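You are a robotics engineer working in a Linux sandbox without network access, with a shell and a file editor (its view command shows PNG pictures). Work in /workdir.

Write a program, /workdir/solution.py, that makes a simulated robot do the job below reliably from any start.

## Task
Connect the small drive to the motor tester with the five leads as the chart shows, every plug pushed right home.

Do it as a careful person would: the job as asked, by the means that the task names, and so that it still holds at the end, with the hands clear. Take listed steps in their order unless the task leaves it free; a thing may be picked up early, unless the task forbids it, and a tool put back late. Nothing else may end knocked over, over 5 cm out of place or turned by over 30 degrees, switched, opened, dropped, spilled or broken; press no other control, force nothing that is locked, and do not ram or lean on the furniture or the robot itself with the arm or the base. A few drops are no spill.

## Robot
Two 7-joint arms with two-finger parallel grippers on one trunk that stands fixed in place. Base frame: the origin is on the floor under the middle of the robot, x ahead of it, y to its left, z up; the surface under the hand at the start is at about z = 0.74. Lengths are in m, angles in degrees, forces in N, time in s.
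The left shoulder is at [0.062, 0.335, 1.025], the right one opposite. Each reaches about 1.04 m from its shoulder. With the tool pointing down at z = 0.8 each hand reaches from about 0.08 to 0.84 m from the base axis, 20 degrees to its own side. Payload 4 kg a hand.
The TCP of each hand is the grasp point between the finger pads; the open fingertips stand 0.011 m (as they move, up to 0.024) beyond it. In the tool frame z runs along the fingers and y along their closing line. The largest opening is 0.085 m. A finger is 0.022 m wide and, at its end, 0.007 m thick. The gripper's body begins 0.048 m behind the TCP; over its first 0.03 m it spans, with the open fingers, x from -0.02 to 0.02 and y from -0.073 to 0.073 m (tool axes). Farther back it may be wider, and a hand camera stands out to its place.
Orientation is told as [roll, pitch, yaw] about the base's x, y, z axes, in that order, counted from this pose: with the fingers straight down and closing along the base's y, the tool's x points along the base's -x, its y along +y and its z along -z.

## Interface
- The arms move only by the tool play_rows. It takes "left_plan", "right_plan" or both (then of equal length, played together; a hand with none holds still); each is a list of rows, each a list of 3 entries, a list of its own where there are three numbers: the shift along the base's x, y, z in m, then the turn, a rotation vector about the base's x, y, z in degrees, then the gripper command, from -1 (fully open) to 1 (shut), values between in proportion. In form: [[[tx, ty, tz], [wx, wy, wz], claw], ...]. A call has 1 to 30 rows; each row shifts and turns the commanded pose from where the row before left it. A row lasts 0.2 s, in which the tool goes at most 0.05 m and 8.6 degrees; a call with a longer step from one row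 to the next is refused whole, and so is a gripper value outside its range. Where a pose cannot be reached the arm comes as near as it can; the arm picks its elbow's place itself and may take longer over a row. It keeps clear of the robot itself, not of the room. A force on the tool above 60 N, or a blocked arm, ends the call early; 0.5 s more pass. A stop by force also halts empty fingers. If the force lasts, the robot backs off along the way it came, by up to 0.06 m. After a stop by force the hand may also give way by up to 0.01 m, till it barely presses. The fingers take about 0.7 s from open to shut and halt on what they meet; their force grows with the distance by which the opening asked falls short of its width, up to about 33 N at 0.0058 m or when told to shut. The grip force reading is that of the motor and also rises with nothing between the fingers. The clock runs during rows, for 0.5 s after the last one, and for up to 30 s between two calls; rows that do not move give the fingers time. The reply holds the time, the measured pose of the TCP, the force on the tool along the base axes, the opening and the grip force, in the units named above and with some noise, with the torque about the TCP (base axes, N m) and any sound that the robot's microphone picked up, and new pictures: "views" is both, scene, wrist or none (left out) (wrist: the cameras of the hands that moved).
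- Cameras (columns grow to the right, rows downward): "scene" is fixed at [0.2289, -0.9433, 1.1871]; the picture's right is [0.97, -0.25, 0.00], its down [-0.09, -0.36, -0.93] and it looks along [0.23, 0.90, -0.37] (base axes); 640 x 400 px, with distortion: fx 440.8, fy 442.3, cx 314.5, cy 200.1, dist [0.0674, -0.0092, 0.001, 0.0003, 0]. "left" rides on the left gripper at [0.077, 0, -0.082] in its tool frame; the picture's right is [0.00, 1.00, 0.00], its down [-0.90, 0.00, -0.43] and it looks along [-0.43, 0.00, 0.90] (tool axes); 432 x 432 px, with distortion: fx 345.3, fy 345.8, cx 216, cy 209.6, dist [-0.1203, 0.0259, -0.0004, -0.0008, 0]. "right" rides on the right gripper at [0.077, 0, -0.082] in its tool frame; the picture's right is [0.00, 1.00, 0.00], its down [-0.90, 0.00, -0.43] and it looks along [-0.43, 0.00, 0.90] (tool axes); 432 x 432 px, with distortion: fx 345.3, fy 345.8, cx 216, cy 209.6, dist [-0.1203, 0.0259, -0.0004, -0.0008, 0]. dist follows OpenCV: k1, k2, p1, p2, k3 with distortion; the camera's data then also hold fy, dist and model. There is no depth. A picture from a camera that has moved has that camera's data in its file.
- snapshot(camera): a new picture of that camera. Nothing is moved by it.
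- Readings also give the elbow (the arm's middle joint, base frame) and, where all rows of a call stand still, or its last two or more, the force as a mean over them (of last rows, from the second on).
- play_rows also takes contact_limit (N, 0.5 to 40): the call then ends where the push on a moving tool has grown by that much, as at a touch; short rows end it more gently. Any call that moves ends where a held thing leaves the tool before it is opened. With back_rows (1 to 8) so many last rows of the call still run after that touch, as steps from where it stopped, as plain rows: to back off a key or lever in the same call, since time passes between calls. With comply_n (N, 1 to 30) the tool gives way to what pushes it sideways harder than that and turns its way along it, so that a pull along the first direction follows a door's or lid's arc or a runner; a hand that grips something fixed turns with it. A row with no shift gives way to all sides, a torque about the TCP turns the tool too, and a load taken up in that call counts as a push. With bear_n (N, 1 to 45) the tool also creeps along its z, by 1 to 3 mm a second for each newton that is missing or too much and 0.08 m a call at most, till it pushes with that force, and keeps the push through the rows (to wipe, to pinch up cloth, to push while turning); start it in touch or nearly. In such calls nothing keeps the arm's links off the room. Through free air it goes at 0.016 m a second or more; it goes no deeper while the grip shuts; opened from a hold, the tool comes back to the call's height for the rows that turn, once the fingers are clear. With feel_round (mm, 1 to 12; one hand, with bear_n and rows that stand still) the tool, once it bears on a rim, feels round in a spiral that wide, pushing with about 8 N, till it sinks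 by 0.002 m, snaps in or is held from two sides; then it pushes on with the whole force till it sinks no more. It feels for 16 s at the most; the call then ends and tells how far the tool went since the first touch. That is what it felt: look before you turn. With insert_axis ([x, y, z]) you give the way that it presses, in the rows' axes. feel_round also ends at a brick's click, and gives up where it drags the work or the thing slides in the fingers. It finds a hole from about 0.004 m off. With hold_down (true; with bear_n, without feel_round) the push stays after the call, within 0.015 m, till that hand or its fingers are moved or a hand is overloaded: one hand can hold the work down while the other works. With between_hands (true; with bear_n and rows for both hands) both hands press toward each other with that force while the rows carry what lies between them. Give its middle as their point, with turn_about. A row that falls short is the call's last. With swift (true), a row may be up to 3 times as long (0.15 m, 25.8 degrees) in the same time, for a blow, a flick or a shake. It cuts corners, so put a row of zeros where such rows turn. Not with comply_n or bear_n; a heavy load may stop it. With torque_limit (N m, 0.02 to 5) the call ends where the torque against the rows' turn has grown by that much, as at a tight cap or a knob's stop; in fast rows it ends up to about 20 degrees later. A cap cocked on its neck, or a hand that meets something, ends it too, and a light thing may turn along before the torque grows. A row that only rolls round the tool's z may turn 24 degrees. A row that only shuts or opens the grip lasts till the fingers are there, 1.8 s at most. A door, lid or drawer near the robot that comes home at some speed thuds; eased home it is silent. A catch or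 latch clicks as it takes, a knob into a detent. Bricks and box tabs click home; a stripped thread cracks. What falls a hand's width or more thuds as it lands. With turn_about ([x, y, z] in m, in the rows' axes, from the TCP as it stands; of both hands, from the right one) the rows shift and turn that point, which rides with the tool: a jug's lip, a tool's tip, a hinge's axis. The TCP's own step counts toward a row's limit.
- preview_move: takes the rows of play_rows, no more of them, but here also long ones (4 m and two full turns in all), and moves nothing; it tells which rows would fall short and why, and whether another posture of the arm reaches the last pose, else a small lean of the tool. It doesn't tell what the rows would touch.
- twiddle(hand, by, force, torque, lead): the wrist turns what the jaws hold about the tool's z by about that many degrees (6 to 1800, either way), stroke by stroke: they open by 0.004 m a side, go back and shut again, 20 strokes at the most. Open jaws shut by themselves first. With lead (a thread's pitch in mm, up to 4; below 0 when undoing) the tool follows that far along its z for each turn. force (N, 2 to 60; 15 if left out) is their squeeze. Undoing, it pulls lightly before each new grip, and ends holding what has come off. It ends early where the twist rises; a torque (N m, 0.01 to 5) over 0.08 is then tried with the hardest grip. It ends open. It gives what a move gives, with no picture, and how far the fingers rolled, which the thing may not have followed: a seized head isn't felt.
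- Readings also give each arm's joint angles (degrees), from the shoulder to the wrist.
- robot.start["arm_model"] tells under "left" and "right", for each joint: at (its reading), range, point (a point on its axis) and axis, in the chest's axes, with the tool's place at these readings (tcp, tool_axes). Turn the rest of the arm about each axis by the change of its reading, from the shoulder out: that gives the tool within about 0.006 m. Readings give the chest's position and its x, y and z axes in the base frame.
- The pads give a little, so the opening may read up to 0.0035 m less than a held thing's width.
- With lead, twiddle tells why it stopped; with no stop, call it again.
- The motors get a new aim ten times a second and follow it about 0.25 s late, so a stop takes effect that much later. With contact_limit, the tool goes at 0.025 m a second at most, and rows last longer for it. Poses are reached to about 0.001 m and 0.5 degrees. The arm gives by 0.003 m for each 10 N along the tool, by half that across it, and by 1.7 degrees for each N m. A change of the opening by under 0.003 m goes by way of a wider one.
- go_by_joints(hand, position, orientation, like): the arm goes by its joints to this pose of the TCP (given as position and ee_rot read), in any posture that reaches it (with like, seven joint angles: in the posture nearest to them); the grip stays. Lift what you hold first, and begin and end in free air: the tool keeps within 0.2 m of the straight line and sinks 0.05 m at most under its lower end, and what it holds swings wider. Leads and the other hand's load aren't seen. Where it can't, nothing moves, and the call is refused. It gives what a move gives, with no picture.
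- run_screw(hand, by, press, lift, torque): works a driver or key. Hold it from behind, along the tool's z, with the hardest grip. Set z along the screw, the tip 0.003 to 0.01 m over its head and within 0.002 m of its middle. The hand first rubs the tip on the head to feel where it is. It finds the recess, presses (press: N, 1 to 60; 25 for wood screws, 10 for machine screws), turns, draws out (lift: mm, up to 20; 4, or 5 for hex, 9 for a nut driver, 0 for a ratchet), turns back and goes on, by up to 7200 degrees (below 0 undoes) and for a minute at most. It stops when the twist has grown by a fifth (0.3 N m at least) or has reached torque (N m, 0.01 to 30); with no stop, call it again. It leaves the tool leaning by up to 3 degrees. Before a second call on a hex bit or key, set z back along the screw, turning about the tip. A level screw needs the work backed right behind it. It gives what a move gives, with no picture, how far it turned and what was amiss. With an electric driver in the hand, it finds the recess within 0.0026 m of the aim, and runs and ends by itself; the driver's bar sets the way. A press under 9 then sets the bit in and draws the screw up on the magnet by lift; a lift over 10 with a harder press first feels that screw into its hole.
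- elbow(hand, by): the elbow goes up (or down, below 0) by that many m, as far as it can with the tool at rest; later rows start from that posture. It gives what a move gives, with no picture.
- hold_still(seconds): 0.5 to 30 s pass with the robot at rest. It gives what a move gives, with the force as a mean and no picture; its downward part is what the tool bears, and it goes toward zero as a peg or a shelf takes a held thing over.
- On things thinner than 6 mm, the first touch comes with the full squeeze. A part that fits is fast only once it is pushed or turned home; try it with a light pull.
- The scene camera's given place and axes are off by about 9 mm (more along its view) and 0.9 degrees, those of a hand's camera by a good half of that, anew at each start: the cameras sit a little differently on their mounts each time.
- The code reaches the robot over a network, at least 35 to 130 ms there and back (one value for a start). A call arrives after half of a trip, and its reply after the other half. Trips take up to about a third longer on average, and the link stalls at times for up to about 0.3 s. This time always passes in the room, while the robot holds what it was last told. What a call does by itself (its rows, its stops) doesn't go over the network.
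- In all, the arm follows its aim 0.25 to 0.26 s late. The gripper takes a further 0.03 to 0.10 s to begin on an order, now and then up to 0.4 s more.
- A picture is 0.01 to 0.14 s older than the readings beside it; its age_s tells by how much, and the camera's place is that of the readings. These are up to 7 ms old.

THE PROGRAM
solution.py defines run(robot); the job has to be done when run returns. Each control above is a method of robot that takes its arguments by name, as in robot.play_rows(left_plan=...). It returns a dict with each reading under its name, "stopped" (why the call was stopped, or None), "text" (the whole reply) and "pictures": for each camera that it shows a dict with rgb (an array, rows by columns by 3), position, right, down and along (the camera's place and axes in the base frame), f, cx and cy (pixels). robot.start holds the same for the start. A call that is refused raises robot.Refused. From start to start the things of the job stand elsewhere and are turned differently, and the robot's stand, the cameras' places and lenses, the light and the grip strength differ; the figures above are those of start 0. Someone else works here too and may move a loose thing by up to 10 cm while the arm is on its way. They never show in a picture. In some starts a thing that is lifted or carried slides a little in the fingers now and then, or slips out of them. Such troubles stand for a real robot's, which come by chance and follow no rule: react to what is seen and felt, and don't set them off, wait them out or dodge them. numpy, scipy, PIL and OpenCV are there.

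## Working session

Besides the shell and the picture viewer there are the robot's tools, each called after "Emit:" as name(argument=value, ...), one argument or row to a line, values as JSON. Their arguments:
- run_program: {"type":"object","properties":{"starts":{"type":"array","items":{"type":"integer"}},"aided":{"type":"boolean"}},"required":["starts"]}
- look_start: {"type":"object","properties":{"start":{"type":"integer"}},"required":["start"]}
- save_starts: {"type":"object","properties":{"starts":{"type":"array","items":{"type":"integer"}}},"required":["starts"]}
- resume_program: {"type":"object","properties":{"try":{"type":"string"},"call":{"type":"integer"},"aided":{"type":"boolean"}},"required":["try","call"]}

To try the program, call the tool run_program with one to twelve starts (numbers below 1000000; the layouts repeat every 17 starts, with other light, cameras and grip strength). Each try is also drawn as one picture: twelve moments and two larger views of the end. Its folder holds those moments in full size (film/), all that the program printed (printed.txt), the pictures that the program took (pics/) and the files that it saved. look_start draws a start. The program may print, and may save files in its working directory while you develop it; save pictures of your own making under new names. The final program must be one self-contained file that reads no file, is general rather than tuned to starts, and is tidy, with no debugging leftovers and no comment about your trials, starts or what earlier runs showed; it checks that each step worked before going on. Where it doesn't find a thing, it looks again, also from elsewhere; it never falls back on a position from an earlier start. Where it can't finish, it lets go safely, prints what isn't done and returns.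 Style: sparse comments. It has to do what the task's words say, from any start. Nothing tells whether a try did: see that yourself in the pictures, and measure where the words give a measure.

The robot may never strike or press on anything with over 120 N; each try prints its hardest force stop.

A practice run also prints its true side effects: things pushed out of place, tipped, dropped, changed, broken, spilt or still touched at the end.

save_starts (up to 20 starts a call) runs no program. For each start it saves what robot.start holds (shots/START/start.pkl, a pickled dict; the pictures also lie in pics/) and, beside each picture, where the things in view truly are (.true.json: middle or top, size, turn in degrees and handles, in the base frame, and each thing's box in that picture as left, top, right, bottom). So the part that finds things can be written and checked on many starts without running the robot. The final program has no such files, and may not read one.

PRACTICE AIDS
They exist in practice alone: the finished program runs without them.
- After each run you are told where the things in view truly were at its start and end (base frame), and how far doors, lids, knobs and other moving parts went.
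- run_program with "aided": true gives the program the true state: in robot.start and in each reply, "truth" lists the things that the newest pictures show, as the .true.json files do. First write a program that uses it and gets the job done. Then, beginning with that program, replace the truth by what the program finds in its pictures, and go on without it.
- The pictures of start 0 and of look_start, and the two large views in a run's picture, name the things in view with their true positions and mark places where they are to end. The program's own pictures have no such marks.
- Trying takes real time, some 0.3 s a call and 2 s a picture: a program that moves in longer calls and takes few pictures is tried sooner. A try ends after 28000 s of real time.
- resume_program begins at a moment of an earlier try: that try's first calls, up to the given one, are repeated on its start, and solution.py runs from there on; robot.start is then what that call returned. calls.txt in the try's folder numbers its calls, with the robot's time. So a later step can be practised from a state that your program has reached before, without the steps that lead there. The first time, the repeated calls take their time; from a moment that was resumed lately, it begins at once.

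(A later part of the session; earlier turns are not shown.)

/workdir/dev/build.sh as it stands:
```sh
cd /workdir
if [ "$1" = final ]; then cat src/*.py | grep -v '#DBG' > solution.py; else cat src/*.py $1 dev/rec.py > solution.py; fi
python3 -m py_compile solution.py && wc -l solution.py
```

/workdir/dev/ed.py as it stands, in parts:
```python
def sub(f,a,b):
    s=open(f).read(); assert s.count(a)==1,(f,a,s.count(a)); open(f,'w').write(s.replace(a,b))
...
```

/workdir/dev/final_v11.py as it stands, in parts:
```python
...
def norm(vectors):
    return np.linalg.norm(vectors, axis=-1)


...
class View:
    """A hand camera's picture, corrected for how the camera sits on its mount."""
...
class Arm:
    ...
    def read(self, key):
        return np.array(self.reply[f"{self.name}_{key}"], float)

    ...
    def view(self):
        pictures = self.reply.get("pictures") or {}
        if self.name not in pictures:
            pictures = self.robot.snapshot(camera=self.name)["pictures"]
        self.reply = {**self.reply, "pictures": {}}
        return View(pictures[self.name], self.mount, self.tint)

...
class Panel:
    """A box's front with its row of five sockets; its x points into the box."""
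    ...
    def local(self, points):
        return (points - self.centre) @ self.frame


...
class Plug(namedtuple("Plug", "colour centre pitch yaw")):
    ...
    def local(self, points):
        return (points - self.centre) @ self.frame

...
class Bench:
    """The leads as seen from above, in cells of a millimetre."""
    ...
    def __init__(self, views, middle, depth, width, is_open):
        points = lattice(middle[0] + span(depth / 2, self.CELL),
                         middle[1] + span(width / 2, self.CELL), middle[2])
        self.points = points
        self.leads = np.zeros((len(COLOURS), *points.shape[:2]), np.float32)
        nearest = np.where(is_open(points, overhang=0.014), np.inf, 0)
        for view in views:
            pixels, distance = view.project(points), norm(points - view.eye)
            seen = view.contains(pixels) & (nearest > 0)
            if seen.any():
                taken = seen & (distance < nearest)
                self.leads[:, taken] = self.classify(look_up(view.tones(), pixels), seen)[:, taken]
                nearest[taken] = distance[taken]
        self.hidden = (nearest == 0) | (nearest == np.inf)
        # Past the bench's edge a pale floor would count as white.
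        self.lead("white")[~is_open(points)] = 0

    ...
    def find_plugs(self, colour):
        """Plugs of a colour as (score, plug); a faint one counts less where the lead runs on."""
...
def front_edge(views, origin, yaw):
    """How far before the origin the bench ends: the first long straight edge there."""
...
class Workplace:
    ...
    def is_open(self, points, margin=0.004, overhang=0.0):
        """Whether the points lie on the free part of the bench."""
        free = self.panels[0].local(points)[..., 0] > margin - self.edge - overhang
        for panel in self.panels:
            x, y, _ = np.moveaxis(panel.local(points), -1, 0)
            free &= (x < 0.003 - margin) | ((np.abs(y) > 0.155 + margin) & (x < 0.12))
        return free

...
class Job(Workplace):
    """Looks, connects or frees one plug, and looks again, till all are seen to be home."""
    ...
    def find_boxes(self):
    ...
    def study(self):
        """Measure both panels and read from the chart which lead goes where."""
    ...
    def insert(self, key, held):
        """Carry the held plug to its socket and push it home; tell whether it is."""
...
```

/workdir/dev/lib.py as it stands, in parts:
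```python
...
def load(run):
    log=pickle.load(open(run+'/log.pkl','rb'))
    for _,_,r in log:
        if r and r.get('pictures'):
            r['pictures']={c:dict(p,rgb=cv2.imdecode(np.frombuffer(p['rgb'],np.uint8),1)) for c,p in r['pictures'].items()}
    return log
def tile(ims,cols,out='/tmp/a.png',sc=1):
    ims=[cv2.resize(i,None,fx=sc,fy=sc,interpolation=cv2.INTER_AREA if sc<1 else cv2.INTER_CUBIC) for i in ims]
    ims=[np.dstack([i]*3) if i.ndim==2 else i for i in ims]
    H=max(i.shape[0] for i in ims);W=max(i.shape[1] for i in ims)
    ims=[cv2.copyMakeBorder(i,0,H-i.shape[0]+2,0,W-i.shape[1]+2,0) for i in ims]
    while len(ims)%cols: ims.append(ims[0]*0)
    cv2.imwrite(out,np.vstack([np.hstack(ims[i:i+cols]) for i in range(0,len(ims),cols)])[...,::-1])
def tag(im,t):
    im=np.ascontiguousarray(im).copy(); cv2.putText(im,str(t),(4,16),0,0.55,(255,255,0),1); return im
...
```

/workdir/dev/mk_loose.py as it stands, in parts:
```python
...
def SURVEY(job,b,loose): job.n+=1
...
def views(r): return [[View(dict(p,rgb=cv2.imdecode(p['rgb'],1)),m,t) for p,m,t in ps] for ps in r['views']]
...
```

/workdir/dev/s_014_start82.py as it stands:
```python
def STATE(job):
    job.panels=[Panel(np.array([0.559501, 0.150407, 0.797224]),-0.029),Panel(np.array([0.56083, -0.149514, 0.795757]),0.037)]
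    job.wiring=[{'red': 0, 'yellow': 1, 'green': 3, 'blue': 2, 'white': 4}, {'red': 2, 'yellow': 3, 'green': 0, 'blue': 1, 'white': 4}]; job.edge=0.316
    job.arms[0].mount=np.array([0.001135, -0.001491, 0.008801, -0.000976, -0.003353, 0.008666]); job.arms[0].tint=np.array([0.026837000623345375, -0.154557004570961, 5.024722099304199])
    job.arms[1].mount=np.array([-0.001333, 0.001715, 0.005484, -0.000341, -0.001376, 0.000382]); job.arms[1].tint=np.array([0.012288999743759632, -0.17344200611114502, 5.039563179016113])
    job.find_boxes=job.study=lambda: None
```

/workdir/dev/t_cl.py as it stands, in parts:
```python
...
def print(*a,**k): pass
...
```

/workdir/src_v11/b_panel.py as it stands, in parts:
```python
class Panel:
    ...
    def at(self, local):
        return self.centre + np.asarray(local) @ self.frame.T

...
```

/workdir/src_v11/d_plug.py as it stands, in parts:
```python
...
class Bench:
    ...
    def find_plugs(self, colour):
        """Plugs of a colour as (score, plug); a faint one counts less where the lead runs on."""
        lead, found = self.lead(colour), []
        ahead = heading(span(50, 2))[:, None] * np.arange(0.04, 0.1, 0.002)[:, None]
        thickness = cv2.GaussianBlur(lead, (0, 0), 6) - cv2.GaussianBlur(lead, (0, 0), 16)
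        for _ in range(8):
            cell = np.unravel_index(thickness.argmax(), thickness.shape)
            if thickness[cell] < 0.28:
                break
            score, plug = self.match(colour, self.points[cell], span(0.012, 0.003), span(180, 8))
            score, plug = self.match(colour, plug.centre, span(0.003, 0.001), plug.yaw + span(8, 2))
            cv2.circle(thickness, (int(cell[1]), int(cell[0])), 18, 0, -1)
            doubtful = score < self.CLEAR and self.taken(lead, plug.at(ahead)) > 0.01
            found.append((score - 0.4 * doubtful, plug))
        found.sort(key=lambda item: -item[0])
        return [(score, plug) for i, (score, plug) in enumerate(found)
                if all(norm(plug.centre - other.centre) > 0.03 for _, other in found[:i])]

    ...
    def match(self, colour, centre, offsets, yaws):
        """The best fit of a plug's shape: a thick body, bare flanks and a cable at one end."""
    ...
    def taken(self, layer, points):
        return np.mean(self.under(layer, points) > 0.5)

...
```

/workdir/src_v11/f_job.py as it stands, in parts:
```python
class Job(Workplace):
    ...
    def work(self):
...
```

View /tmp/a.png

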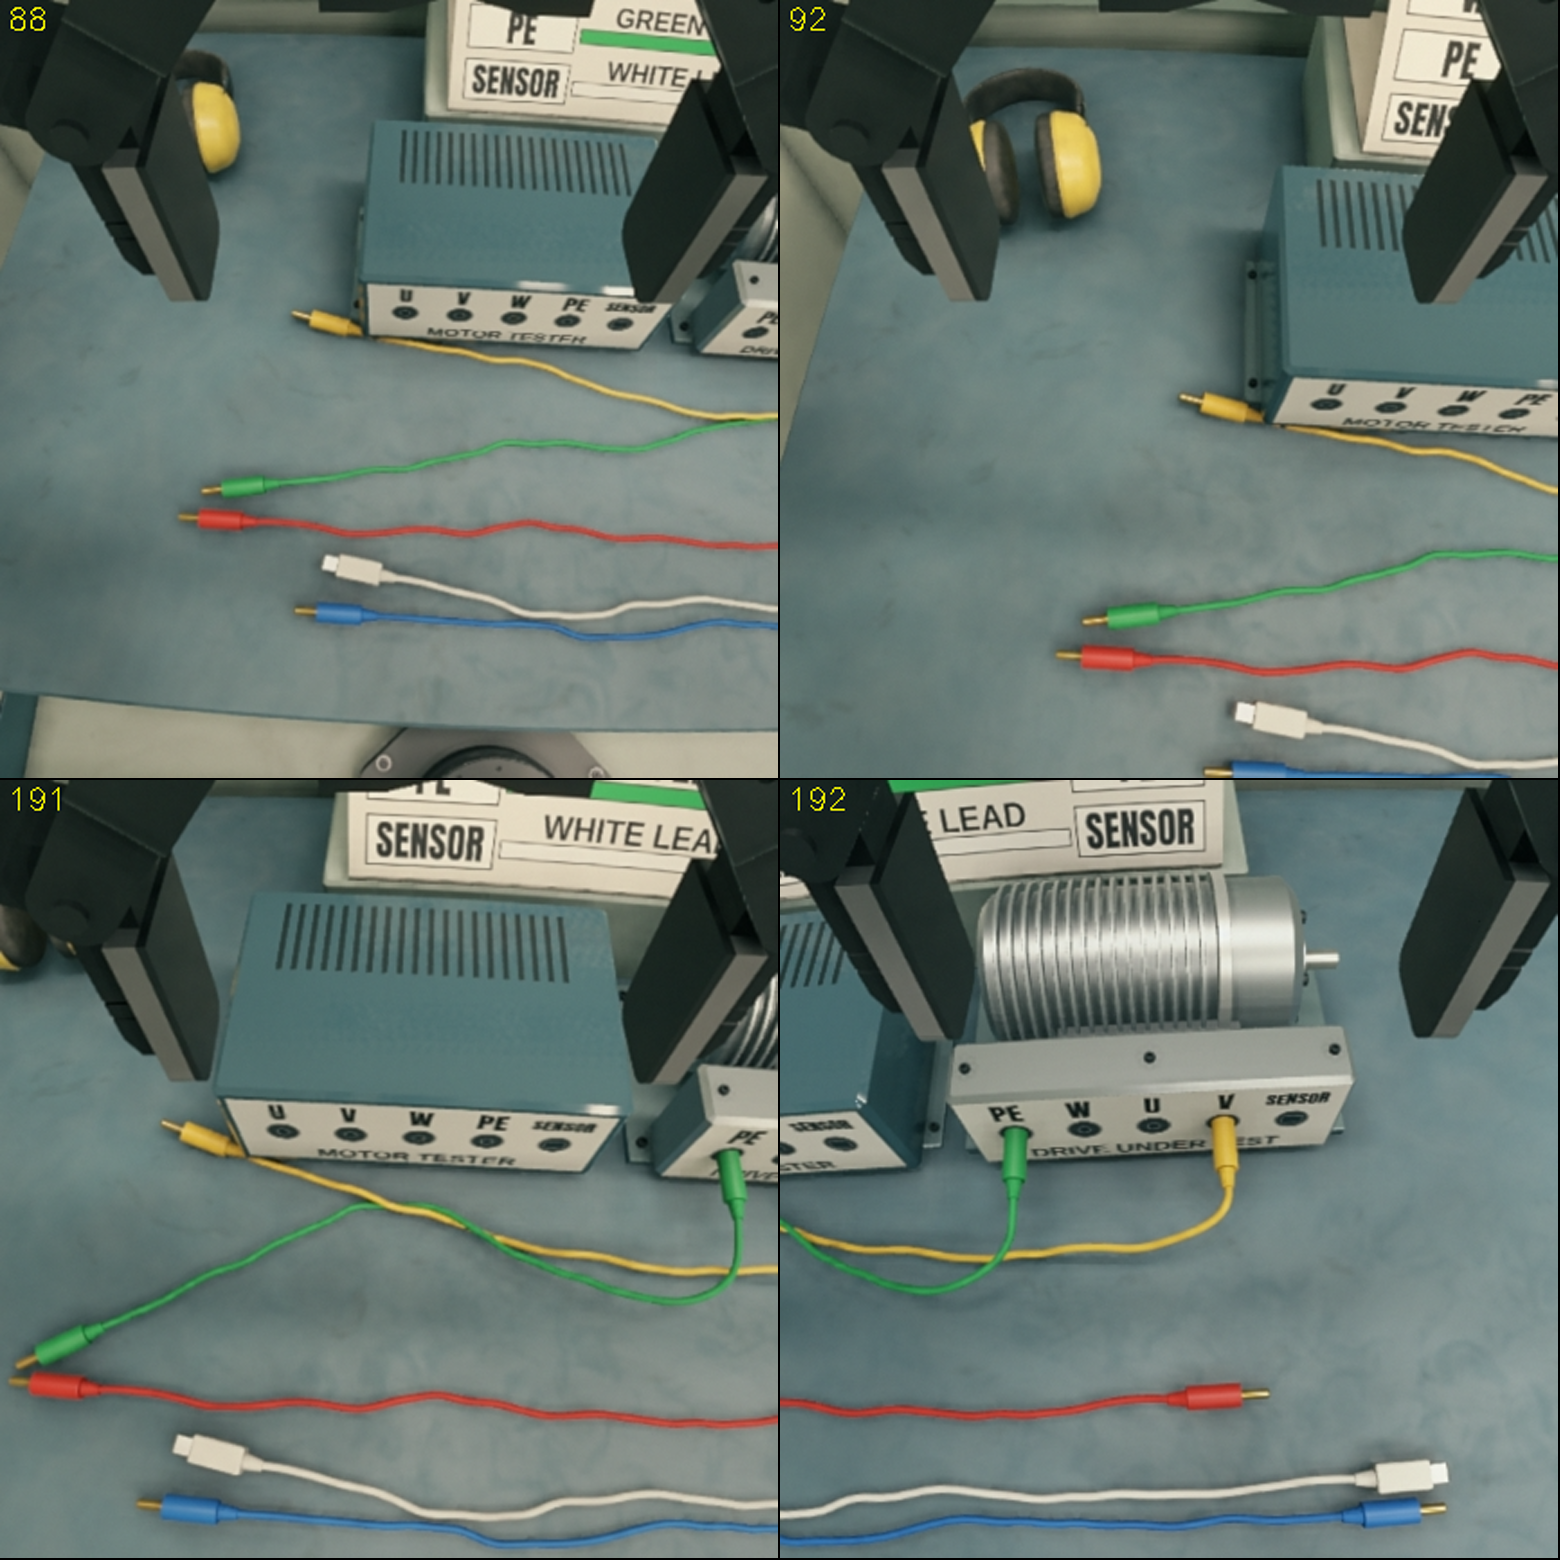

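```bash
cd /workdir && cat dev/surveys.py dev/state.py dev/t_all.py | cut -c1-220; ls -la dev/*.pkl | awk '{print $5,$9}'; cat dev/ed.py; grep -n "overhang\|is_open" src/*.py | cut -c1-150
```

```text
import sys; sys.path.insert(0,'dev')
from lib import *
ims=[]
log=load(sys.argv[1])
for i,(n,kw,rep) in enumerate(log):
    if n=='snapshot' and kw['camera']=='right' and log[i-1][0]=='snapshot' and int(sys.argv[2])<=i<=int(sys.argv[3]):
        ims.append(tag(np.hstack([log[i-1][2]['pictures']['left']['rgb'][::-1,::-1][130:,130:],rep['pictures']['right']['rgb'][::-1,::-1][130:,:330]]),i))
tile(ims,3,sc=0.9)
"""python3 dev/state.py RUN > snippet: the job's knowledge, worked out again from a run's pictures."""
import sys,glob,json,os,pickle,cv2,numpy as np
sys.path.insert(0,'dev')
import final_v9 as S
run=sys.argv[1]
def pic(f):
    p={k:(np.array(v) if isinstance(v,list) else v) for k,v in json.load(open(f[:-3]+'json')).items()}
    p['rgb']=cv2.imread(f)[...,::-1]; return p
class R: start=pickle.load(open('shots/0/start.pkl','rb'))
job=S.Job(R)
for arm in job.arms:
    q=[f for f in sorted(glob.glob(f'{run}/pics/*_{arm.name}.png'))][1:]
    arm.view=lambda arm=arm,q=q: S.View(pic(q.pop(0)),arm.mount,arm.tint)
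    arm.move=lambda *a,**k: True
    arm.relax=lambda: None
job.find_boxes(); job.study()
edge=S.front_edge([a.view() for a in job.arms],job.origin,job.panels[0].yaw)
L=lambda x: f'np.array({np.round(x,6).tolist()})'
print('\n\ndef STATE(job):')
print('    job.panels=[%s]'%','.join(f'Panel({L(p.centre)},{p.yaw:.3f})' for p in job.panels))
print(f'    job.wiring={job.wiring}; job.edge={edge:.3f}')
for i,a in enumerate(job.arms): print(f'    job.arms[{i}].mount={L(a.mount)}; job.arms[{i}].tint={L(a.tint)}')
print('    job.find_boxes=job.study=lambda: None')
exec(open('/workdir/dev/prep.py').read())
W=[dict(red=0,yellow=1,blue=2,green=3,white=4),dict(green=0,blue=1,red=2,yellow=3,white=4)]
import builtins
M=[]
def print(*a): M.append(a[1:])
for run in sys.argv[1:]:
    log=load(run); C=recal(run,log); cal={h:(m,panel_tint(pn,vs)) for h,(pn,m,vs) in C.items()}; M.clear()
    for h,(pn,m,vs) in C.items(): pn.glyphs=panel_glyphs(pn,vs)
    job=Job.__new__(Job); job.panels=[C['left'][0],C['right'][0]]
    pic=[r['pictures']['right'] for n,k,r in log[1:] if r and 'right' in (r.get('pictures') or {}) and n=='play_rows' and r['right_ee_rot'][1]<-30 and r['right_position'][2]>1.0][0]
    ok=read_chart(View(pic,*cal['right']),job.panels)==W; out=[run[5:],ok,np.min(M,0) if M else None]
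    R=[r for n,k,r in log if n=='snapshot'][:2]
    if R:
        V=[View(p,*cal[h]) for r in R for h,p in r['pictures'].items()]
        job.edge=front_edge(V,job.origin,0); b=Bench(V,job.origin+[-0.15,0,PLUG_RADIUS],0.56,1.4,job.is_open)
        S=[[s for s,p in b.find_plugs(c)]+[0,0,0] for c in COLOURS]
        out+=[round(job.edge,3),np.round([s[1] for s in S],2),'false',round(float(max(s[2] for s in S)),2)]
    builtins.print(*out)
382 dev/cal0_left.pkl
382 dev/cal0_right.pkl
726291 dev/loose.pkl
321128532 dev/open.pkl
583433553 dev/rounds.pkl
19057821 dev/set_009_start1.pkl
19057822 dev/set_009_start15.pkl
22421416 dev/set_009_start4.pkl
22420552 dev/set_009_start6.pkl
39341417 dev/surv.pkl
80649 dev/tows.pkl
def sub(f,a,b):
    s=open(f).read(); assert s.count(a)==1,(f,a,s.count(a)); open(f,'w').write(s.replace(a,b))
def between(f,a,b,new):
    s=open(f).read(); i=s.index(a); j=s.index(b,i) if b else len(s); open(f,'w').write(s[:i]+new+s[j:])
A,B,C,D,E,J=['/workdir/src/'+n+'.py' for n in ('a_base','b_panel','c_chart','d_plug','e_place','f_job')]
src/d_plug.py:122:    def __init__(self, views, middle, depth, width, is_open):
src/d_plug.py:127:        nearest = np.where(is_open(points, overhang=0.014), np.inf, 0)
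src/d_plug.py:137:        self.lead("white")[~is_open(points)] = 0
src/e_place.py:77:    def is_open(self, points, margin=0.004, overhang=0.0):
src/e_place.py:79:        free = self.panels[0].local(points)[..., 0] > margin - self.edge - overhang
src/e_place.py:123:            if not crowded and self.is_open(corner + 0.04 * heading(yaw), 0.04) and all(
src/e_place.py:191:                and place.is_open(np.array([goal, result.centre]), 0.04).all()
src/e_place.py:220:                + 0.5 * (not place.is_open(plug.centre, 0.07)))
src/f_job.py:111:            maps.append(Bench(views, middle, 0.56, 1.3, self.is_open))
src/f_job.py:208:            pushed_off = not self.is_open(plug.at([0.1, 0, 0]), 0.04)
src/f_job.py:280:        maps = [Bench([view], plug.centre, 0.22, 0.22, self.is_open) for view in views]
```

```bash
cd /workdir && cat > dev/mk_views.py <<'EOF'
"""Calibrations and the list of survey pictures of recorded runs."""
import sys,glob,json,os,pickle,cv2,numpy as np
sys.path.insert(0,'dev')
import final_v11 as S
def pic(f):
    p={k:(np.array(v) if isinstance(v,list) else v) for k,v in json.load(open(f[:-3]+'json')).items()}
    p['rgb']=cv2.imread(f)[...,::-1]; return p
class R: start=pickle.load(open('shots/0/start.pkl','rb'))
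def one(run):
    job=S.Job(R); Q={}
    for arm in job.arms:
        q=Q[arm.name]=[f for f in sorted(glob.glob(f'{run}/pics/*_{arm.name}.png'))][1:]
        arm.view=lambda arm=arm,q=q: S.View(pic(q.pop(0)),arm.mount,arm.tint)
        arm.move=lambda *a,**k: True
        arm.relax=lambda: None
    try: job.find_boxes(); job.study()
    except Exception as e: print(run,e); return None
    pairs=[]
    for f in Q['left']:
        n=int(os.path.basename(f).split('_')[0]); g=f'{run}/pics/{n+1:03d}_right.png'
        if os.path.exists(g) and all(json.load(open(h[:-3]+'json'))['position'][2]>1.1 for h in (f,g)): pairs.append((f,g))
    edge=S.front_edge([a.view() for a in job.arms],job.origin,job.panels[0].yaw)
    return dict(run=run,panels=[(p.centre,p.yaw) for p in job.panels],wiring=job.wiring,edge=edge,cal=[(a.mount,a.tint) for a in job.arms],pairs=pairs)
if __name__=='__main__':
    from multiprocessing import Pool
    out=[r for r in Pool(2).map(one,sys.argv[1:]) if r]
    pickle.dump(out,open('dev/views.pkl','wb')); print(len(out),sum(len(r['pairs']) for r in out))
EOF
time OMP_NUM_THREADS=1 python3 dev/mk_views.py runs/043* runs/044* runs/048* runs/049* runs/050*
```

```text
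58 893
real	4m47.245s
user	7m46.517s
sys	0m56.565s
```

```bash
cd /workdir && python3 - <<'EOF'
exec(open('dev/ed.py').read())
sub(E,'''    def is_open(self, points, margin=0.004, overhang=0.0):
        """Whether the points lie on the free part of the bench."""
        free = self.panels[0].local(points)[..., 0] > margin - self.edge - overhang
        for panel in self.panels:
            x, y, _ = np.moveaxis(panel.local(points), -1, 0)
            free &= (x < 0.003 - margin) | ((np.abs(y) > 0.155 + margin) & (x < 0.12))
''','''    def is_open(self, points, margin=0.004, fringes=False):
        """Whether the points lie on the free part of the bench.

        Its fringes are a strip past its edge and the boxes' flanges.
        """
        depth, half_box = (self.edge + 0.014, 0.125) if fringes else (self.edge, 0.155)
        free = self.panels[0].local(points)[..., 0] > margin - depth
        for panel in self.panels:
            x, y, _ = np.moveaxis(panel.local(points), -1, 0)
            free &= (x < 0.003 - margin) | ((np.abs(y) > half_box + margin) & (x < 0.12))
''')
sub(D,'is_open(points, overhang=0.014)','is_open(points, fringes=True)')
sub(D,"# Past the bench's edge a pale floor would count as white.","# At the fringes a pale floor or bare metal would count as white.")
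EOF
cat src/*.py | grep -v '#DBG' > dev/cur.py
cat > dev/t_fringe.py <<'EOF'
import sys,pickle,numpy as np
sys.path.insert(0,'dev')
import final_v11 as O, cur as N
from mk_views import pic,R
def sights(S,r,pair):
    job=S.Job(R); job.panels=[S.Panel(*p) for p in r['panels']]; job.edge=r['edge']
    V=[S.View(pic(f),*c) for f,c in zip(pair,r['cal'])]
    b=S.Bench(V,job.origin+[-0.15,0,S.PLUG_RADIUS],0.56,1.3,job.is_open)
    return job,b,[(s,p) for c in S.COLOURS for s,p in b.find_plugs(c) if s>0.4]
def one(r):
    out=[]
    for k,pair in enumerate(r['pairs']):
        import json
        low=json.load(open(pair[0][:-3]+'json'))['position'][2]<1.2
        if k%5 and not low: continue
        _,b0,a=sights(O,r,pair); job,b1,b=sights(N,r,pair)
        new=b0.hidden&~b1.hidden
        cnt=(b1.leads[:,new]>0.5).sum(1)
        d=[('+',p.colour,round(float(s),2),(p.centre-job.origin)[:2].round(3).tolist()) for s,p in b if not any(q.colour==p.colour and N.norm(q.centre-p.centre)<0.006 and abs(t-s)<0.1 for t,q in a)]
        d+=[('-',p.colour,round(float(s),2),(p.centre-job.origin)[:2].round(3).tolist()) for s,p in a if not any(q.colour==p.colour and N.norm(q.centre-p.centre)<0.006 and abs(t-s)<0.1 for t,q in b)]
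        out.append((pair[0],low,cnt.tolist(),d))
    return out
if __name__=='__main__':
    from multiprocessing import Pool
    res=sum(Pool(2).map(one,pickle.load(open('dev/views.pkl','rb'))),[])
    print(len(res))
    for f,low,cnt,d in res:
        if d or max(cnt)>40: print(f[5:].replace('/pics',''),low,cnt,d)
EOF
time OMP_NUM_THREADS=1 python3 dev/t_fringe.py | cut -c1-200 | head -70
```

```text
242
043_start4020/029_left.png False [0, 109, 0, 0, 0] [('+', 'yellow', 0.51, [-0.011, 0.272])]
043_start4024/029_left.png False [0, 231, 0, 0, 0] [('+', 'yellow', 1.07, [0.011, 0.297]), ('-', 'yellow', 1.07, [0.017, 0.326])]
044_start5021/170_left.png False [0, 0, 0, 50, 0] []
044_start5027/029_left.png False [0, 228, 0, 0, 0] [('+', 'yellow', 1.05, [0.013, 0.301]), ('-', 'yellow', 1.05, [0.018, 0.326])]
044_start5027/083_left.png True [0, 0, 0, 0, 0] [('+', 'blue', 0.87, [-0.232, 0.291]), ('-', 'blue', 0.7, [-0.232, 0.281])]
044_start5029/088_left.png True [0, 0, 56, 0, 0] []
044_start5029/230_left.png False [0, 0, 0, 10, 0] [('+', 'yellow', 0.46, [-0.118, 0.018])]
044_start5030/031_left.png False [0, 0, 0, 52, 0] []
044_start5030/036_left.png True [0, 0, 0, 0, 0] [('-', 'blue', 0.7, [-0.142, -0.186])]
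048_start6016/321_left.png False [0, 0, 0, 0, 0] [('+', 'red', 0.5, [-0.149, 0.13])]
048_start6032/064_left.png True [0, 0, 71, 0, 0] []
048_start6032/093_left.png False [0, 0, 71, 0, 0] []
048_start6033/030_left.png False [0, 0, 0, 0, 0] [('-', 'blue', 0.49, [-0.16, -0.058])]
048_start6067/287_left.png False [0, 0, 0, 0, 0] [('+', 'yellow', 0.53, [-0.13, 0.108])]
049_start7012/029_left.png False [0, 153, 0, 0, 0] [('+', 'yellow', 0.54, [-0.037, 0.14]), ('-', 'yellow', 0.42, [-0.012, 0.264])]
049_start7015/147_left.png False [0, 0, 0, 0, 0] [('-', 'green', 0.51, [-0.16, 0.041])]
049_start7016/029_left.png False [0, 241, 0, 18, 0] [('+', 'yellow', 1.07, [0.013, 0.308]), ('-', 'yellow', 1.06, [0.017, 0.328])]
050_start8007/257_left.png False [0, 0, 0, 46, 0] []
050_start8013/378_left.png False [0, 0, 0, 0, 0] [('+', 'white', 0.62, [-0.049, -0.23])]
050_start8015/030_left.png False [0, 134, 0, 0, 0] []
050_start8015/122_left.png False [0, 234, 0, 0, 0] [('+', 'yellow', 0.56, [-0.015, 0.231]), ('+', 'yellow', 0.45, [0.026, 0.299]), ('-', 'yellow', 0.59, [-0.01, 0.241]), ('-', 'yellow', 0.49, [-0.052,
050_start8019/029_left.png False [0, 255, 3, 0, 0] [('+', 'yellow', 0.69, [0.011, 0.299]), ('-', 'yellow', 1.07, [0.017, 0.329])]
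050_start8019/096_left.png True [0, 497, 0, 0, 0] [('+', 'yellow', 1.2, [0.014, 0.306]), ('+', 'yellow', 0.55, [-0.005, 0.215]), ('-', 'yellow', 0.96, [-0.006, 0.212])]
050_start8019/112_left.png False [0, 567, 0, 0, 0] [('+', 'yellow', 1.11, [0.015, 0.307]), ('+', 'yellow', 0.62, [-0.005, 0.217]), ('-', 'yellow', 1.01, [-0.005, 0.216])]
050_start8019/117_left.png True [0, 497, 6, 0, 0] [('+', 'yellow', 1.21, [0.013, 0.306]), ('+', 'yellow', 0.56, [-0.006, 0.212]), ('-', 'yellow', 0.97, [-0.006, 0.212])]
050_start8019/132_left.png True [0, 493, 0, 0, 0] [('+', 'yellow', 1.25, [0.013, 0.306]), ('-', 'yellow', 0.97, [-0.075, 0.082])]
050_start8019/147_left.png True [0, 492, 1, 0, 0] [('+', 'yellow', 1.25, [0.013, 0.306])]
050_start8019/162_left.png True [0, 512, 0, 0, 0] [('+', 'yellow', 1.46, [0.015, 0.305]), ('-', 'yellow', 0.96, [-0.103, 0.083]), ('-', 'yellow', 0.69, [0.014, 0.309]), ('-', 'yellow', 0.59, [-0.013, 
050_start8019/193_left.png True [0, 515, 2, 0, 0] [('+', 'yellow', 1.46, [0.015, 0.305]), ('+', 'yellow', 0.42, [-0.014, 0.236]), ('-', 'yellow', 0.99, [-0.103, 0.093]), ('-', 'yellow', 0.69, [0.015, 
050_start8019/219_left.png False [0, 561, 0, 0, 0] [('+', 'yellow', 1.34, [0.015, 0.305]), ('+', 'yellow', 0.57, [-0.01, 0.23]), ('-', 'yellow', 0.7, [0.022, 0.32]), ('-', 'yellow', 0.67, [-0.009, 0.2
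050_start8019/223_left.png True [0, 505, 1, 0, 0] [('+', 'yellow', 1.44, [0.014, 0.305]), ('+', 'yellow', 0.45, [-0.01, 0.23]), ('-', 'yellow', 0.67, [0.016, 0.308]), ('-', 'yellow', 0.6, [-0.009, 0.2
050_start8019/228_left.png True [0, 505, 0, 0, 0] [('+', 'yellow', 1.34, [0.015, 0.306]), ('-', 'yellow', 0.73, [0.016, 0.314]), ('-', 'yellow', 0.57, [-0.009, 0.234]), ('-', 'yellow', 0.56, [-0.034, 
050_start8019/245_left.png True [0, 505, 0, 0, 0] [('+', 'yellow', 1.44, [0.014, 0.306]), ('-', 'yellow', 0.66, [0.013, 0.308]), ('-', 'yellow', 0.6, [-0.009, 0.237])]
050_start8019/249_left.png True [0, 497, 0, 0, 0] [('+', 'yellow', 1.31, [0.015, 0.307]), ('-', 'yellow', 0.58, [-0.009, 0.234])]
050_start8019/254_left.png True [0, 617, 16, 0, 0] [('+', 'yellow', 1.18, [0.016, 0.304]), ('-', 'yellow', 0.66, [0.017, 0.31]), ('-', 'yellow', 0.59, [-0.005, 0.252])]
050_start8019/263_left.png True [0, 506, 0, 0, 0] [('+', 'yellow', 1.44, [0.014, 0.305]), ('-', 'yellow', 0.67, [0.016, 0.308]), ('-', 'yellow', 0.61, [-0.009, 0.236]), ('-', 'yellow', 0.51, [-0.033, 
050_start8019/267_left.png True [0, 497, 0, 0, 0] [('+', 'yellow', 1.37, [0.014, 0.306]), ('+', 'yellow', 0.47, [-0.012, 0.231]), ('-', 'yellow', 0.73, [0.016, 0.314]), ('-', 'yellow', 0.59, [-0.009, 
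050_start8019/272_left.png True [0, 607, 19, 0, 0] [('+', 'yellow', 1.24, [0.016, 0.305]), ('-', 'yellow', 0.69, [0.016, 0.31]), ('-', 'yellow', 0.63, [-0.006, 0.251])]
050_start8019/281_left.png True [0, 513, 0, 0, 0] [('+', 'yellow', 1.44, [0.014, 0.305]), ('-', 'yellow', 0.67, [0.016, 0.308]), ('-', 'yellow', 0.6, [-0.009, 0.236]), ('-', 'yellow', 0.5, [-0.033, 0.
050_start8019/285_left.png True [0, 492, 0, 0, 0] [('+', 'yellow', 1.33, [0.015, 0.307]), ('-', 'yellow', 0.75, [0.016, 0.315]), ('-', 'yellow', 0.58, [-0.009, 0.235])]
050_start8019/290_left.png True [0, 623, 4, 0, 0] [('+', 'yellow', 1.15, [0.016, 0.304]), ('-', 'yellow', 0.67, [0.017, 0.31]), ('-', 'yellow', 0.63, [-0.006, 0.251])]
050_start8019/316_left.png False [0, 570, 0, 0, 0] [('+', 'yellow', 1.38, [0.015, 0.305]), ('+', 'yellow', 0.51, [-0.01, 0.235]), ('-', 'yellow', 0.71, [0.022, 0.32]), ('-', 'yellow', 0.67, [-0.009, 0
050_start8019/320_left.png True [0, 512, 0, 0, 0] [('+', 'yellow', 1.46, [0.015, 0.305]), ('-', 'yellow', 0.68, [0.015, 0.31]), ('-', 'yellow', 0.61, [-0.009, 0.24])]
050_start8021/029_left.png False [0, 0, 0, 0, 0] [('-', 'green', 0.52, [-0.009, 0.069])]
050_start8021/255_left.png False [0, 0, 0, 0, 0] [('+', 'white', 0.44, [-0.174, 0.0]), ('-', 'green', 0.82, [-0.165, -0.108])]
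real	6m47.733s
user	12m16.598s
sys	0m29.070s
```

```bash
cd /workdir && cat > /tmp/v.py <<'EOF'
import sys,pickle,cv2,numpy as np
sys.path.insert(0,'dev')
from t_fringe import *
V=pickle.load(open('dev/views.pkl','rb'))
def draw(job,b,ss):
    im=np.ascontiguousarray(np.clip(np.einsum('kxy,kc->xyc',b.leads,[[0,0,255],[0,220,255],[0,200,0],[255,90,40],[255,255,255]])+(~b.hidden)[...,None]*40,0,255).astype(np.uint8))
    px=lambda p:tuple(int(v) for v in (p-b.points[0,0])[1::-1]*1000)
    for s,p in ss:
        if s>0.8: cv2.arrowedLine(im,px(p.centre),px(p.at([0.05,0,0])),(255,0,255),2)
    return im[::-1,::-1][:420,:800]
rows=[]
for name in ('049_start7016','050_start8019','049_start7012'):
    r=[r for r in V if name in r['run']][0]
    job,b,ss=sights(N,r,r['pairs'][0]); print(name,[(p.colour,round(float(s),2),p.centre[:2].round(3).tolist(),p.yaw) for s,p in ss if p.colour=='yellow'])
    rows.append(np.hstack([draw(job,b,ss),cv2.resize(cv2.imread(r['pairs'][0][0])[::-1,::-1][90:300,30:430],None,fx=2,fy=2)]))
cv2.imwrite('/tmp/a.png',np.vstack(rows))
EOF
python3 /tmp/v.py
```

```text
049_start7016 [('yellow', 1.5, [0.462, -0.215], np.int64(-112)), ('yellow', 1.45, [0.589, 0.328], np.int64(78)), ('yellow', 1.07, [0.572, 0.258], np.int64(-100)), ('yellow', 0.98, [0.553, 0.124], np.int64(70))]
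050_start8019 [('yellow', 1.5, [0.464, -0.213], np.int64(-112)), ('yellow', 1.45, [0.59, 0.328], np.int64(76)), ('yellow', 0.69, [0.571, 0.249], np.int64(-102)), ('yellow', 0.57, [0.553, 0.114], np.int64(66))]
049_start7012 [('yellow', 1.5, [0.583, -0.144], np.int64(-106)), ('yellow', 1.44, [0.702, 0.396], np.int64(64)), ('yellow', 0.62, [0.614, 0.057], np.int64(-100)), ('yellow', 0.54, [0.623, 0.14], np.int64(96))]
```

View /tmp/a.png

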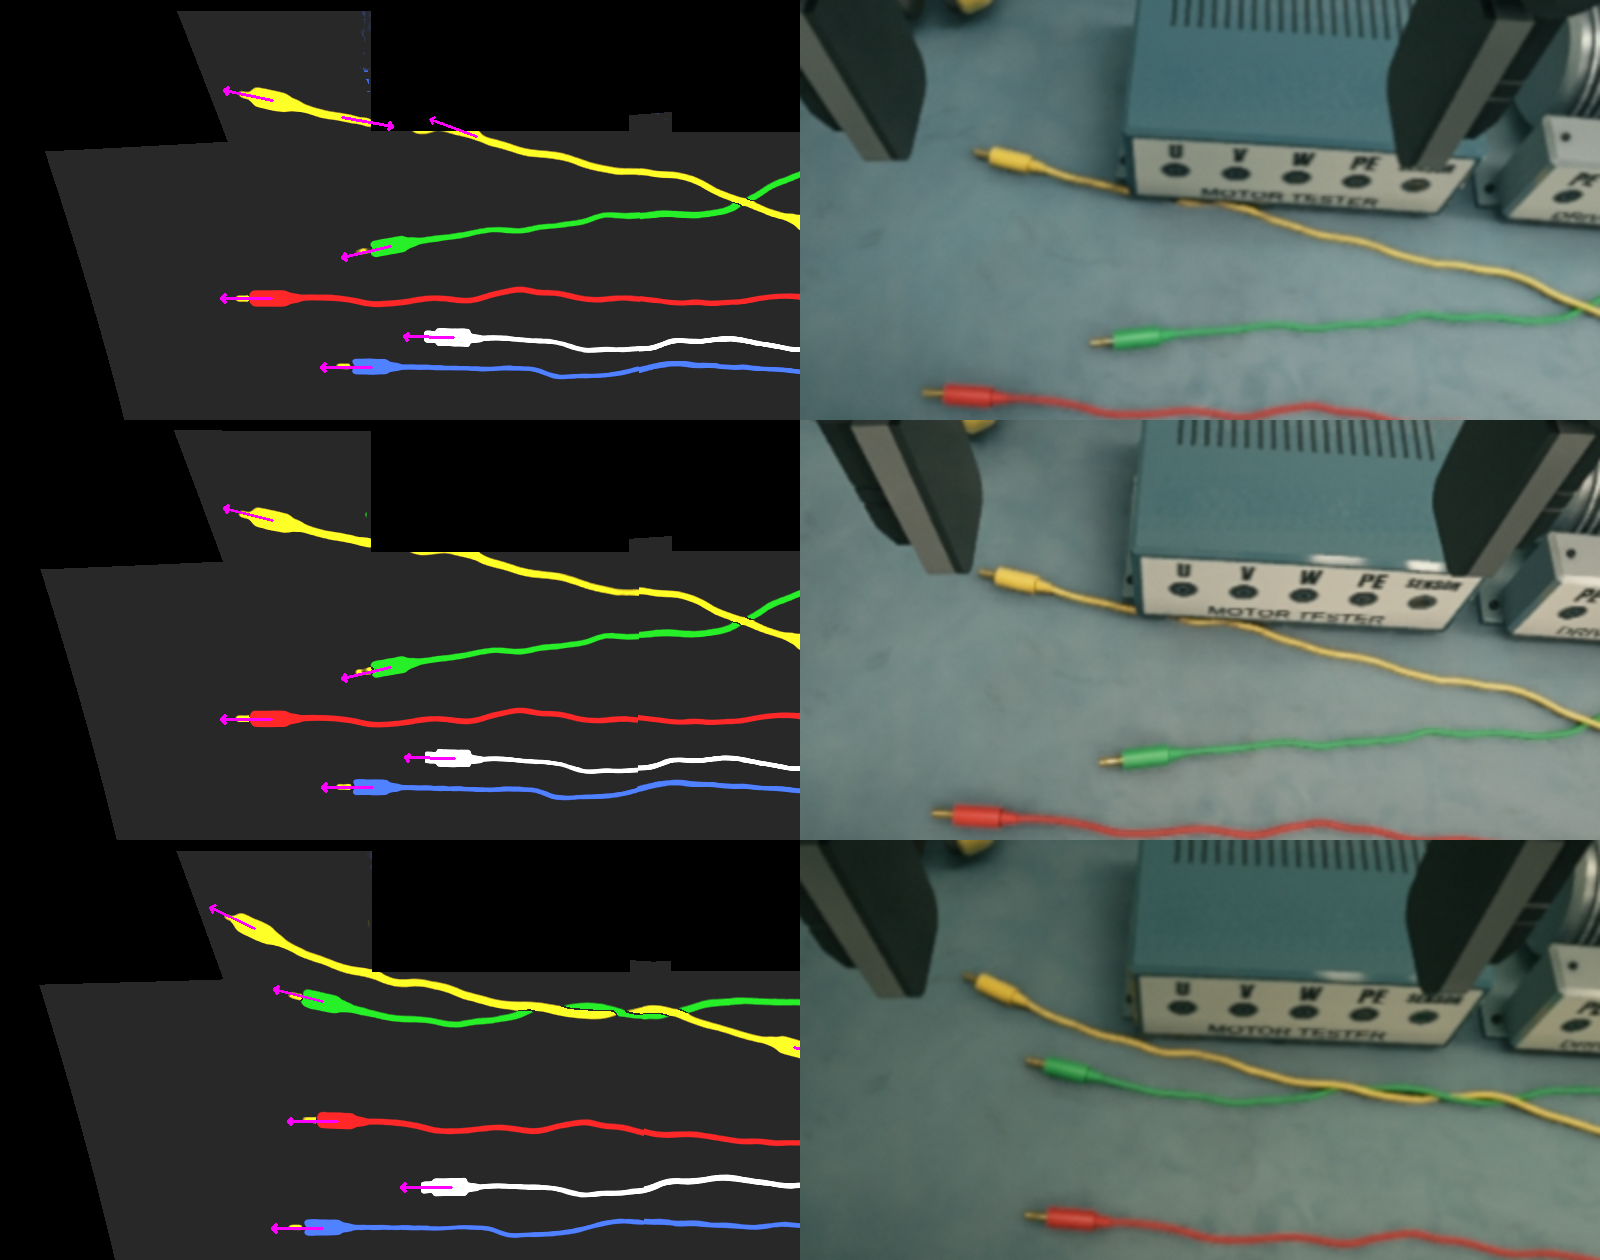

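```bash
cd /workdir && python3 - <<'EOF'
exec(open('dev/ed.py').read())
sub(D,'''            doubtful = score < self.CLEAR and self.taken(lead, plug.at(ahead)) > 0.01
            found.append((score - 0.4 * doubtful, plug))
''','''            goes_on = (self.taken(lead, plug.at(ahead)) > 0.01
                       or self.taken(self.hidden, plug.at([0.04, 0, 0])) > 0)
            found.append((score - 0.4 * (score < self.CLEAR and goes_on), plug))
''')
sub(D,'a faint one counts less where the lead runs on.','a faint one counts less if the lead may go on.')
EOF
cat src/*.py | grep -v '#DBG' > dev/cur.py; python3 /tmp/v.py; grep -n -B3 'SURVEY [5678] ' runs/050_start8010/moves.txt | grep -E 'snapshot|SURVEY' | cut -c1-100; python3 - <<'EOF'
import sys; sys.path.insert(0,'/workdir/dev')
from lib import *
import re
L=open('/workdir/runs/050_start8010/moves.txt').read().split('\n')
idx=[int(L[i-1].split()[0]) for i,l in enumerate(L) if re.match(r'>>> SURVEY (5|6|13|17) ',l)]
log=load('/workdir/runs/050_start8010')
tile([tag(log[i][2]['pictures']['right']['rgb'][::-1,::-1][150:],i) for i in idx],2,sc=1.8)
EOF
```

```text
049_start7016 [('yellow', 1.5, [0.462, -0.215], np.int64(-112)), ('yellow', 1.45, [0.589, 0.328], np.int64(78)), ('yellow', 0.67, [0.572, 0.258], np.int64(-100)), ('yellow', 0.58, [0.553, 0.124], np.int64(70))]
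050_start8019 [('yellow', 1.5, [0.464, -0.213], np.int64(-112)), ('yellow', 1.45, [0.59, 0.328], np.int64(76)), ('yellow', 0.69, [0.571, 0.249], np.int64(-102)), ('yellow', 0.57, [0.553, 0.114], np.int64(66))]
049_start7012 [('yellow', 1.5, [0.583, -0.144], np.int64(-106)), ('yellow', 1.44, [0.702, 0.396], np.int64(64)), ('yellow', 0.62, [0.614, 0.057], np.int64(-100)), ('yellow', 0.54, [0.623, 0.14], np.int64(96))]
106-87 snapshot None (1)  ['taken']
107-88 snapshot None (1)  ['taken']
108:>>> SURVEY 5 edge 0.316 missing [('blue', 1)]  
111-91 snapshot None (1)  ['taken']
112-92 snapshot None (1)  ['taken']
113:>>> SURVEY 6 edge 0.316 missing [('blue', 1)]  
116-95 snapshot None (1)  ['taken']
117-96 snapshot None (1)  ['taken']
118:>>> SURVEY 7 edge 0.316 missing [('blue', 1)]  
121-99 snapshot None (1)  ['taken']
122-100 snapshot None (1)  ['taken']
123:>>> SURVEY 8 edge 0.316 missing [('blue', 1)]  
```

View /tmp/a.png

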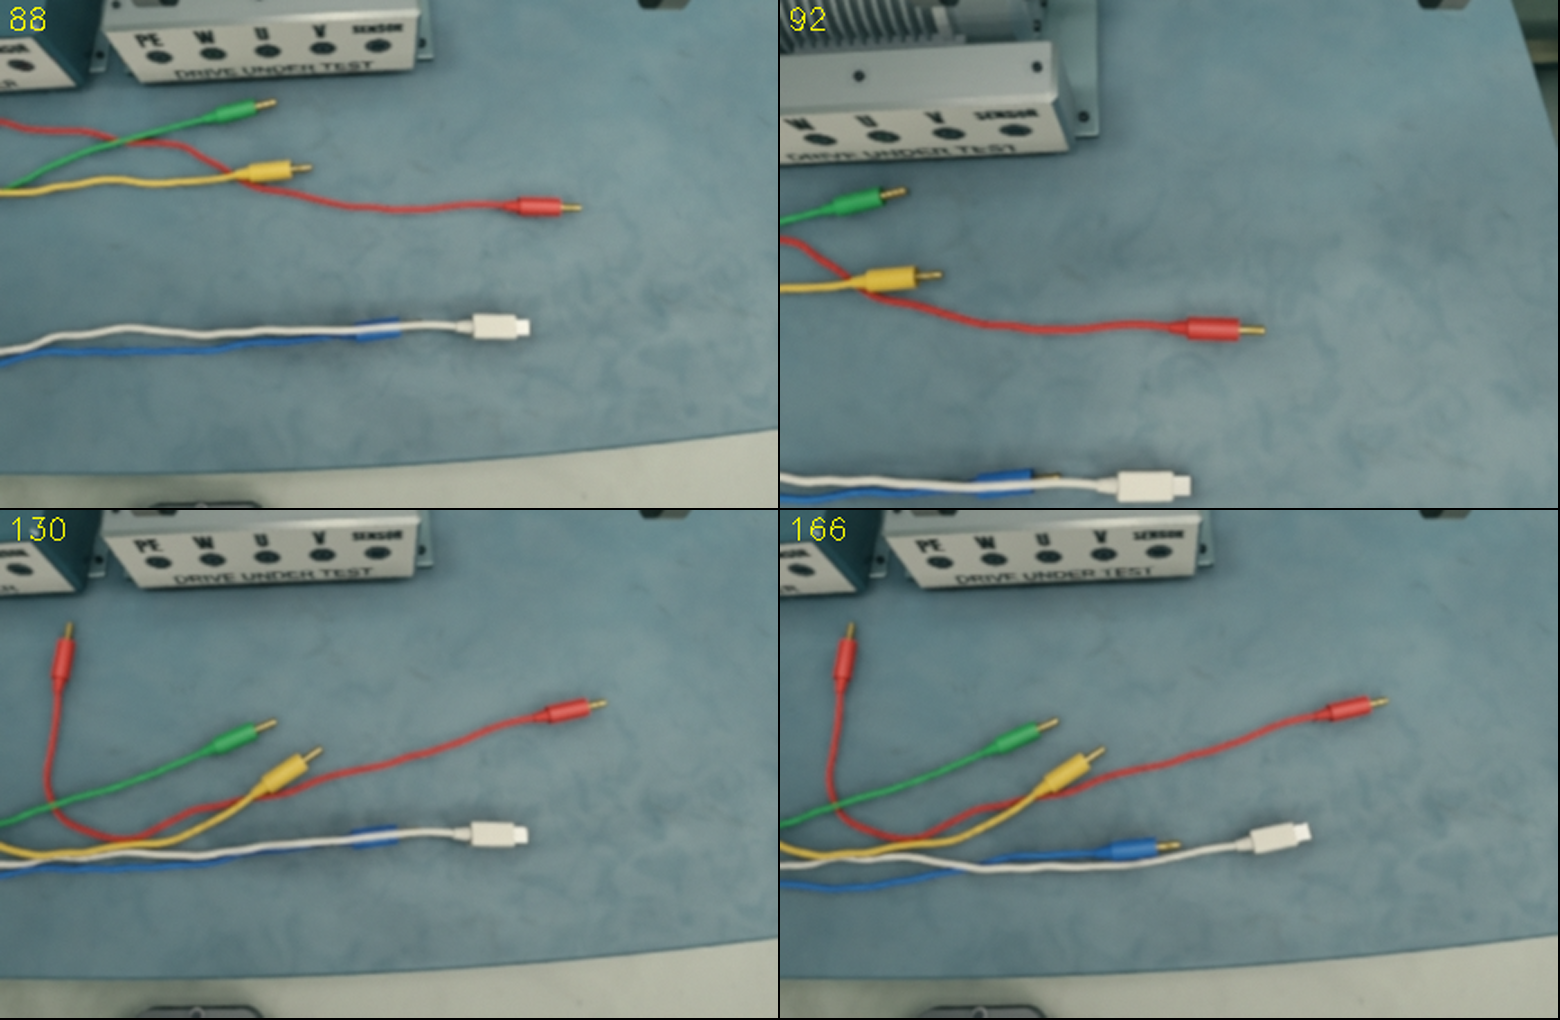

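```bash
cd /workdir && python3 - <<'EOF'
import glob,re
PX=[.56,.56,.61,.66,.51,.61,.61,.66,.66,.61,.61,.61,.56,.61,.56,.66,.61]; MY=[-.1,0,-.1,-.1,.05,-.1,.05,-.1,0,-.15,0,-.05,-.05,0,0,-.1,0]
rows=[]
for f in sorted(glob.glob('runs/*/moves.txt')):
    n=int(f[5:8]); 
    if n<20: continue
    m=re.search(r'start(\d+)',f)
    if not m: continue
    L=int(m.group(1))%17
    for blk in open(f).read().split('>>> SURVEY')[1:]:
        a=re.search(r'>>> ahead (\S+)',blk)
        if not a: continue
        nx=re.search(r">>> next \('(\w+)', (\d)\) \[\s*(\S+)\s+(\S+)\s+\S+\s*\] (\S+)",blk)
        w=re.search(r'>>> way_in (\S+) (\S+)',blk)
        pf=re.search(r'>>> pick failed (\S+) (\S+) (\S+)',blk)
        res='FAIL %.3f %.4f %s'%(float(pf[1]),float(pf[2]),pf[3]) if pf else 'lift' if 'lift failed' in blk else 'IN' if '>>> short' in blk else '?'
        rows.append((round(PX[L]-float(nx[3]),3),round(float(nx[4])-MY[L],3),nx[1]+nx[2],nx[5],round(float(w[2]),2),a[1][:5],'hook' if 'hooked' in blk else '',res,f[5:-10]))
for r in sorted(rows): print(*r)
EOF
```

```text
0.096 -0.127 blue1 -24 0.23 0.025  IN 021_start131
0.096 0.131 red0 128 0.0 0.055 hook IN 029_start310
0.101 -0.126 blue1 -26 0.2 0.025  ? 021_start131
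0.117 0.063 red0 120 0.0 0.065 hook FAIL -0.064 0.0036 0.0213 028_start208
0.121 0.063 red0 122 0.0 0.065 hook FAIL -0.064 0.0041 0.0215 028_start208
0.127 0.133 green0 90 0.16 0.035  FAIL -0.029 0.0030 0.0213 024_start174
0.127 0.135 green0 90 0.16 0.035  IN 024_start174
0.128 0.071 green0 94 0.4 0.015  ? 028_start2010
0.152 -0.142 yellow1 -78 0.11 0.025  FAIL -0.025 -0.0078 0.0209 050_start8011
0.173 0.014 blue0 -18 0.15 0.055 hook IN 040_start123
```

```bash
cd /workdir && grep -n snapshot runs/049_start7009/calls.txt | cut -d' ' -f1 | cut -d: -f2 | tr '\n' ' '; echo; sed -n 236,285p runs/049_start7009/calls.txt | tr '\n' ';'; echo; cat dev/x_go.py; cat dev/s3006.py | cut -c1-120
```

```text
22 23 30 31 38 39 52 53 74 75 96 97 139 140 161 162 179 180 187 188 209 210 231 232 244 245 265 266 278 279 301 302 324 325 337 338 345 346 
236 622.7 s play_rows;237 623.7 s play_rows;238 625.2 s play_rows;239 627.2 s play_rows;240 628.1 s play_rows;241 629.5 s play_rows;242 639.4 s play_rows;243 643.0 s play_rows;244 643.0 s snapshot;245 643.1 s snapshot;246 647.6 s play_rows;247 649.3 s play_rows;248 651.9 s play_rows;249 655.0 s play_rows;250 656.1 s play_rows;251 658.4 s play_rows;252 659.8 s play_rows;253 661.1 s play_rows;254 661.9 s play_rows;255 663.5 s play_rows;256 664.6 s play_rows;257 673.5 s play_rows;258 675.0 s play_rows;259 680.9 s play_rows;260 682.2 s play_rows;261 685.0 s play_rows;262 687.2 s play_rows;263 698.7 s play_rows;264 700.5 s play_rows;265 700.5 s snapshot;266 700.6 s snapshot;267 707.1 s play_rows;268 708.9 s play_rows;269 711.4 s play_rows;270 712.6 s play_rows;271 713.5 s play_rows;272 715.1 s play_rows;273 716.3 s play_rows;274 717.2 s play_rows;275 718.6 s play_rows;276 728.6 s play_rows;277 732.0 s play_rows;278 732.1 s snapshot;279 732.1 s snapshot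;280 738.5 s play_rows;281 740.2 s play_rows;282 743.1 s play_rows;283 744.2 s play_rows;284 745.2 s play_rows;285 747.0 s play_rows;


def run(robot):
    job = Job(robot); STATE(job)
    for end in (0, 1): job.check_panel(end)
    global PATIENCE
    PATIENCE = 14
    try: job.work(); print('Done')
    except Stuck as e: print('Stuck', e)


def STATE(job):
    job.panels=[Panel(np.array([0.560282, 0.149952, 0.796911]),-0.011),Panel(np.array([0.559295, -0.150339, 0.796636]),0
    job.wiring=[{'red': 0, 'yellow': 1, 'green': 3, 'blue': 2, 'white': 4}, {'red': 2, 'yellow': 3, 'green': 0, 'blue': 
    job.arms[0].mount=np.array([0.002345, 0.001396, -0.003981, 0.008082, 0.008123, 0.001528]); job.arms[0].tint=np.array
    job.arms[1].mount=np.array([0.000578, -0.003898, 0.007099, -0.002022, 0.000795, 0.008829]); job.arms[1].tint=np.arra
    job.find_boxes=job.study=lambda: None
```

```bash
cd /workdir && sed -i 's/final_v9/final_v11/' dev/state.py && python3 dev/state.py runs/049_start7009 > dev/s7009.py && cat > /tmp/x.py <<'EOF'


def run(robot):
    job = Job(robot); STATE(job)
    job.seated = {k for k in job.KEYS if k[0] != 'blue' and k != ('red', 1)}
    try: job.work(); print('Done')
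    except Stuck as e: print('Stuck', e)
EOF
cat dev/s7009.py /tmp/x.py > /tmp/y.py; sh dev/build.sh /tmp/y.py
```

```text
1522 solution.py
```

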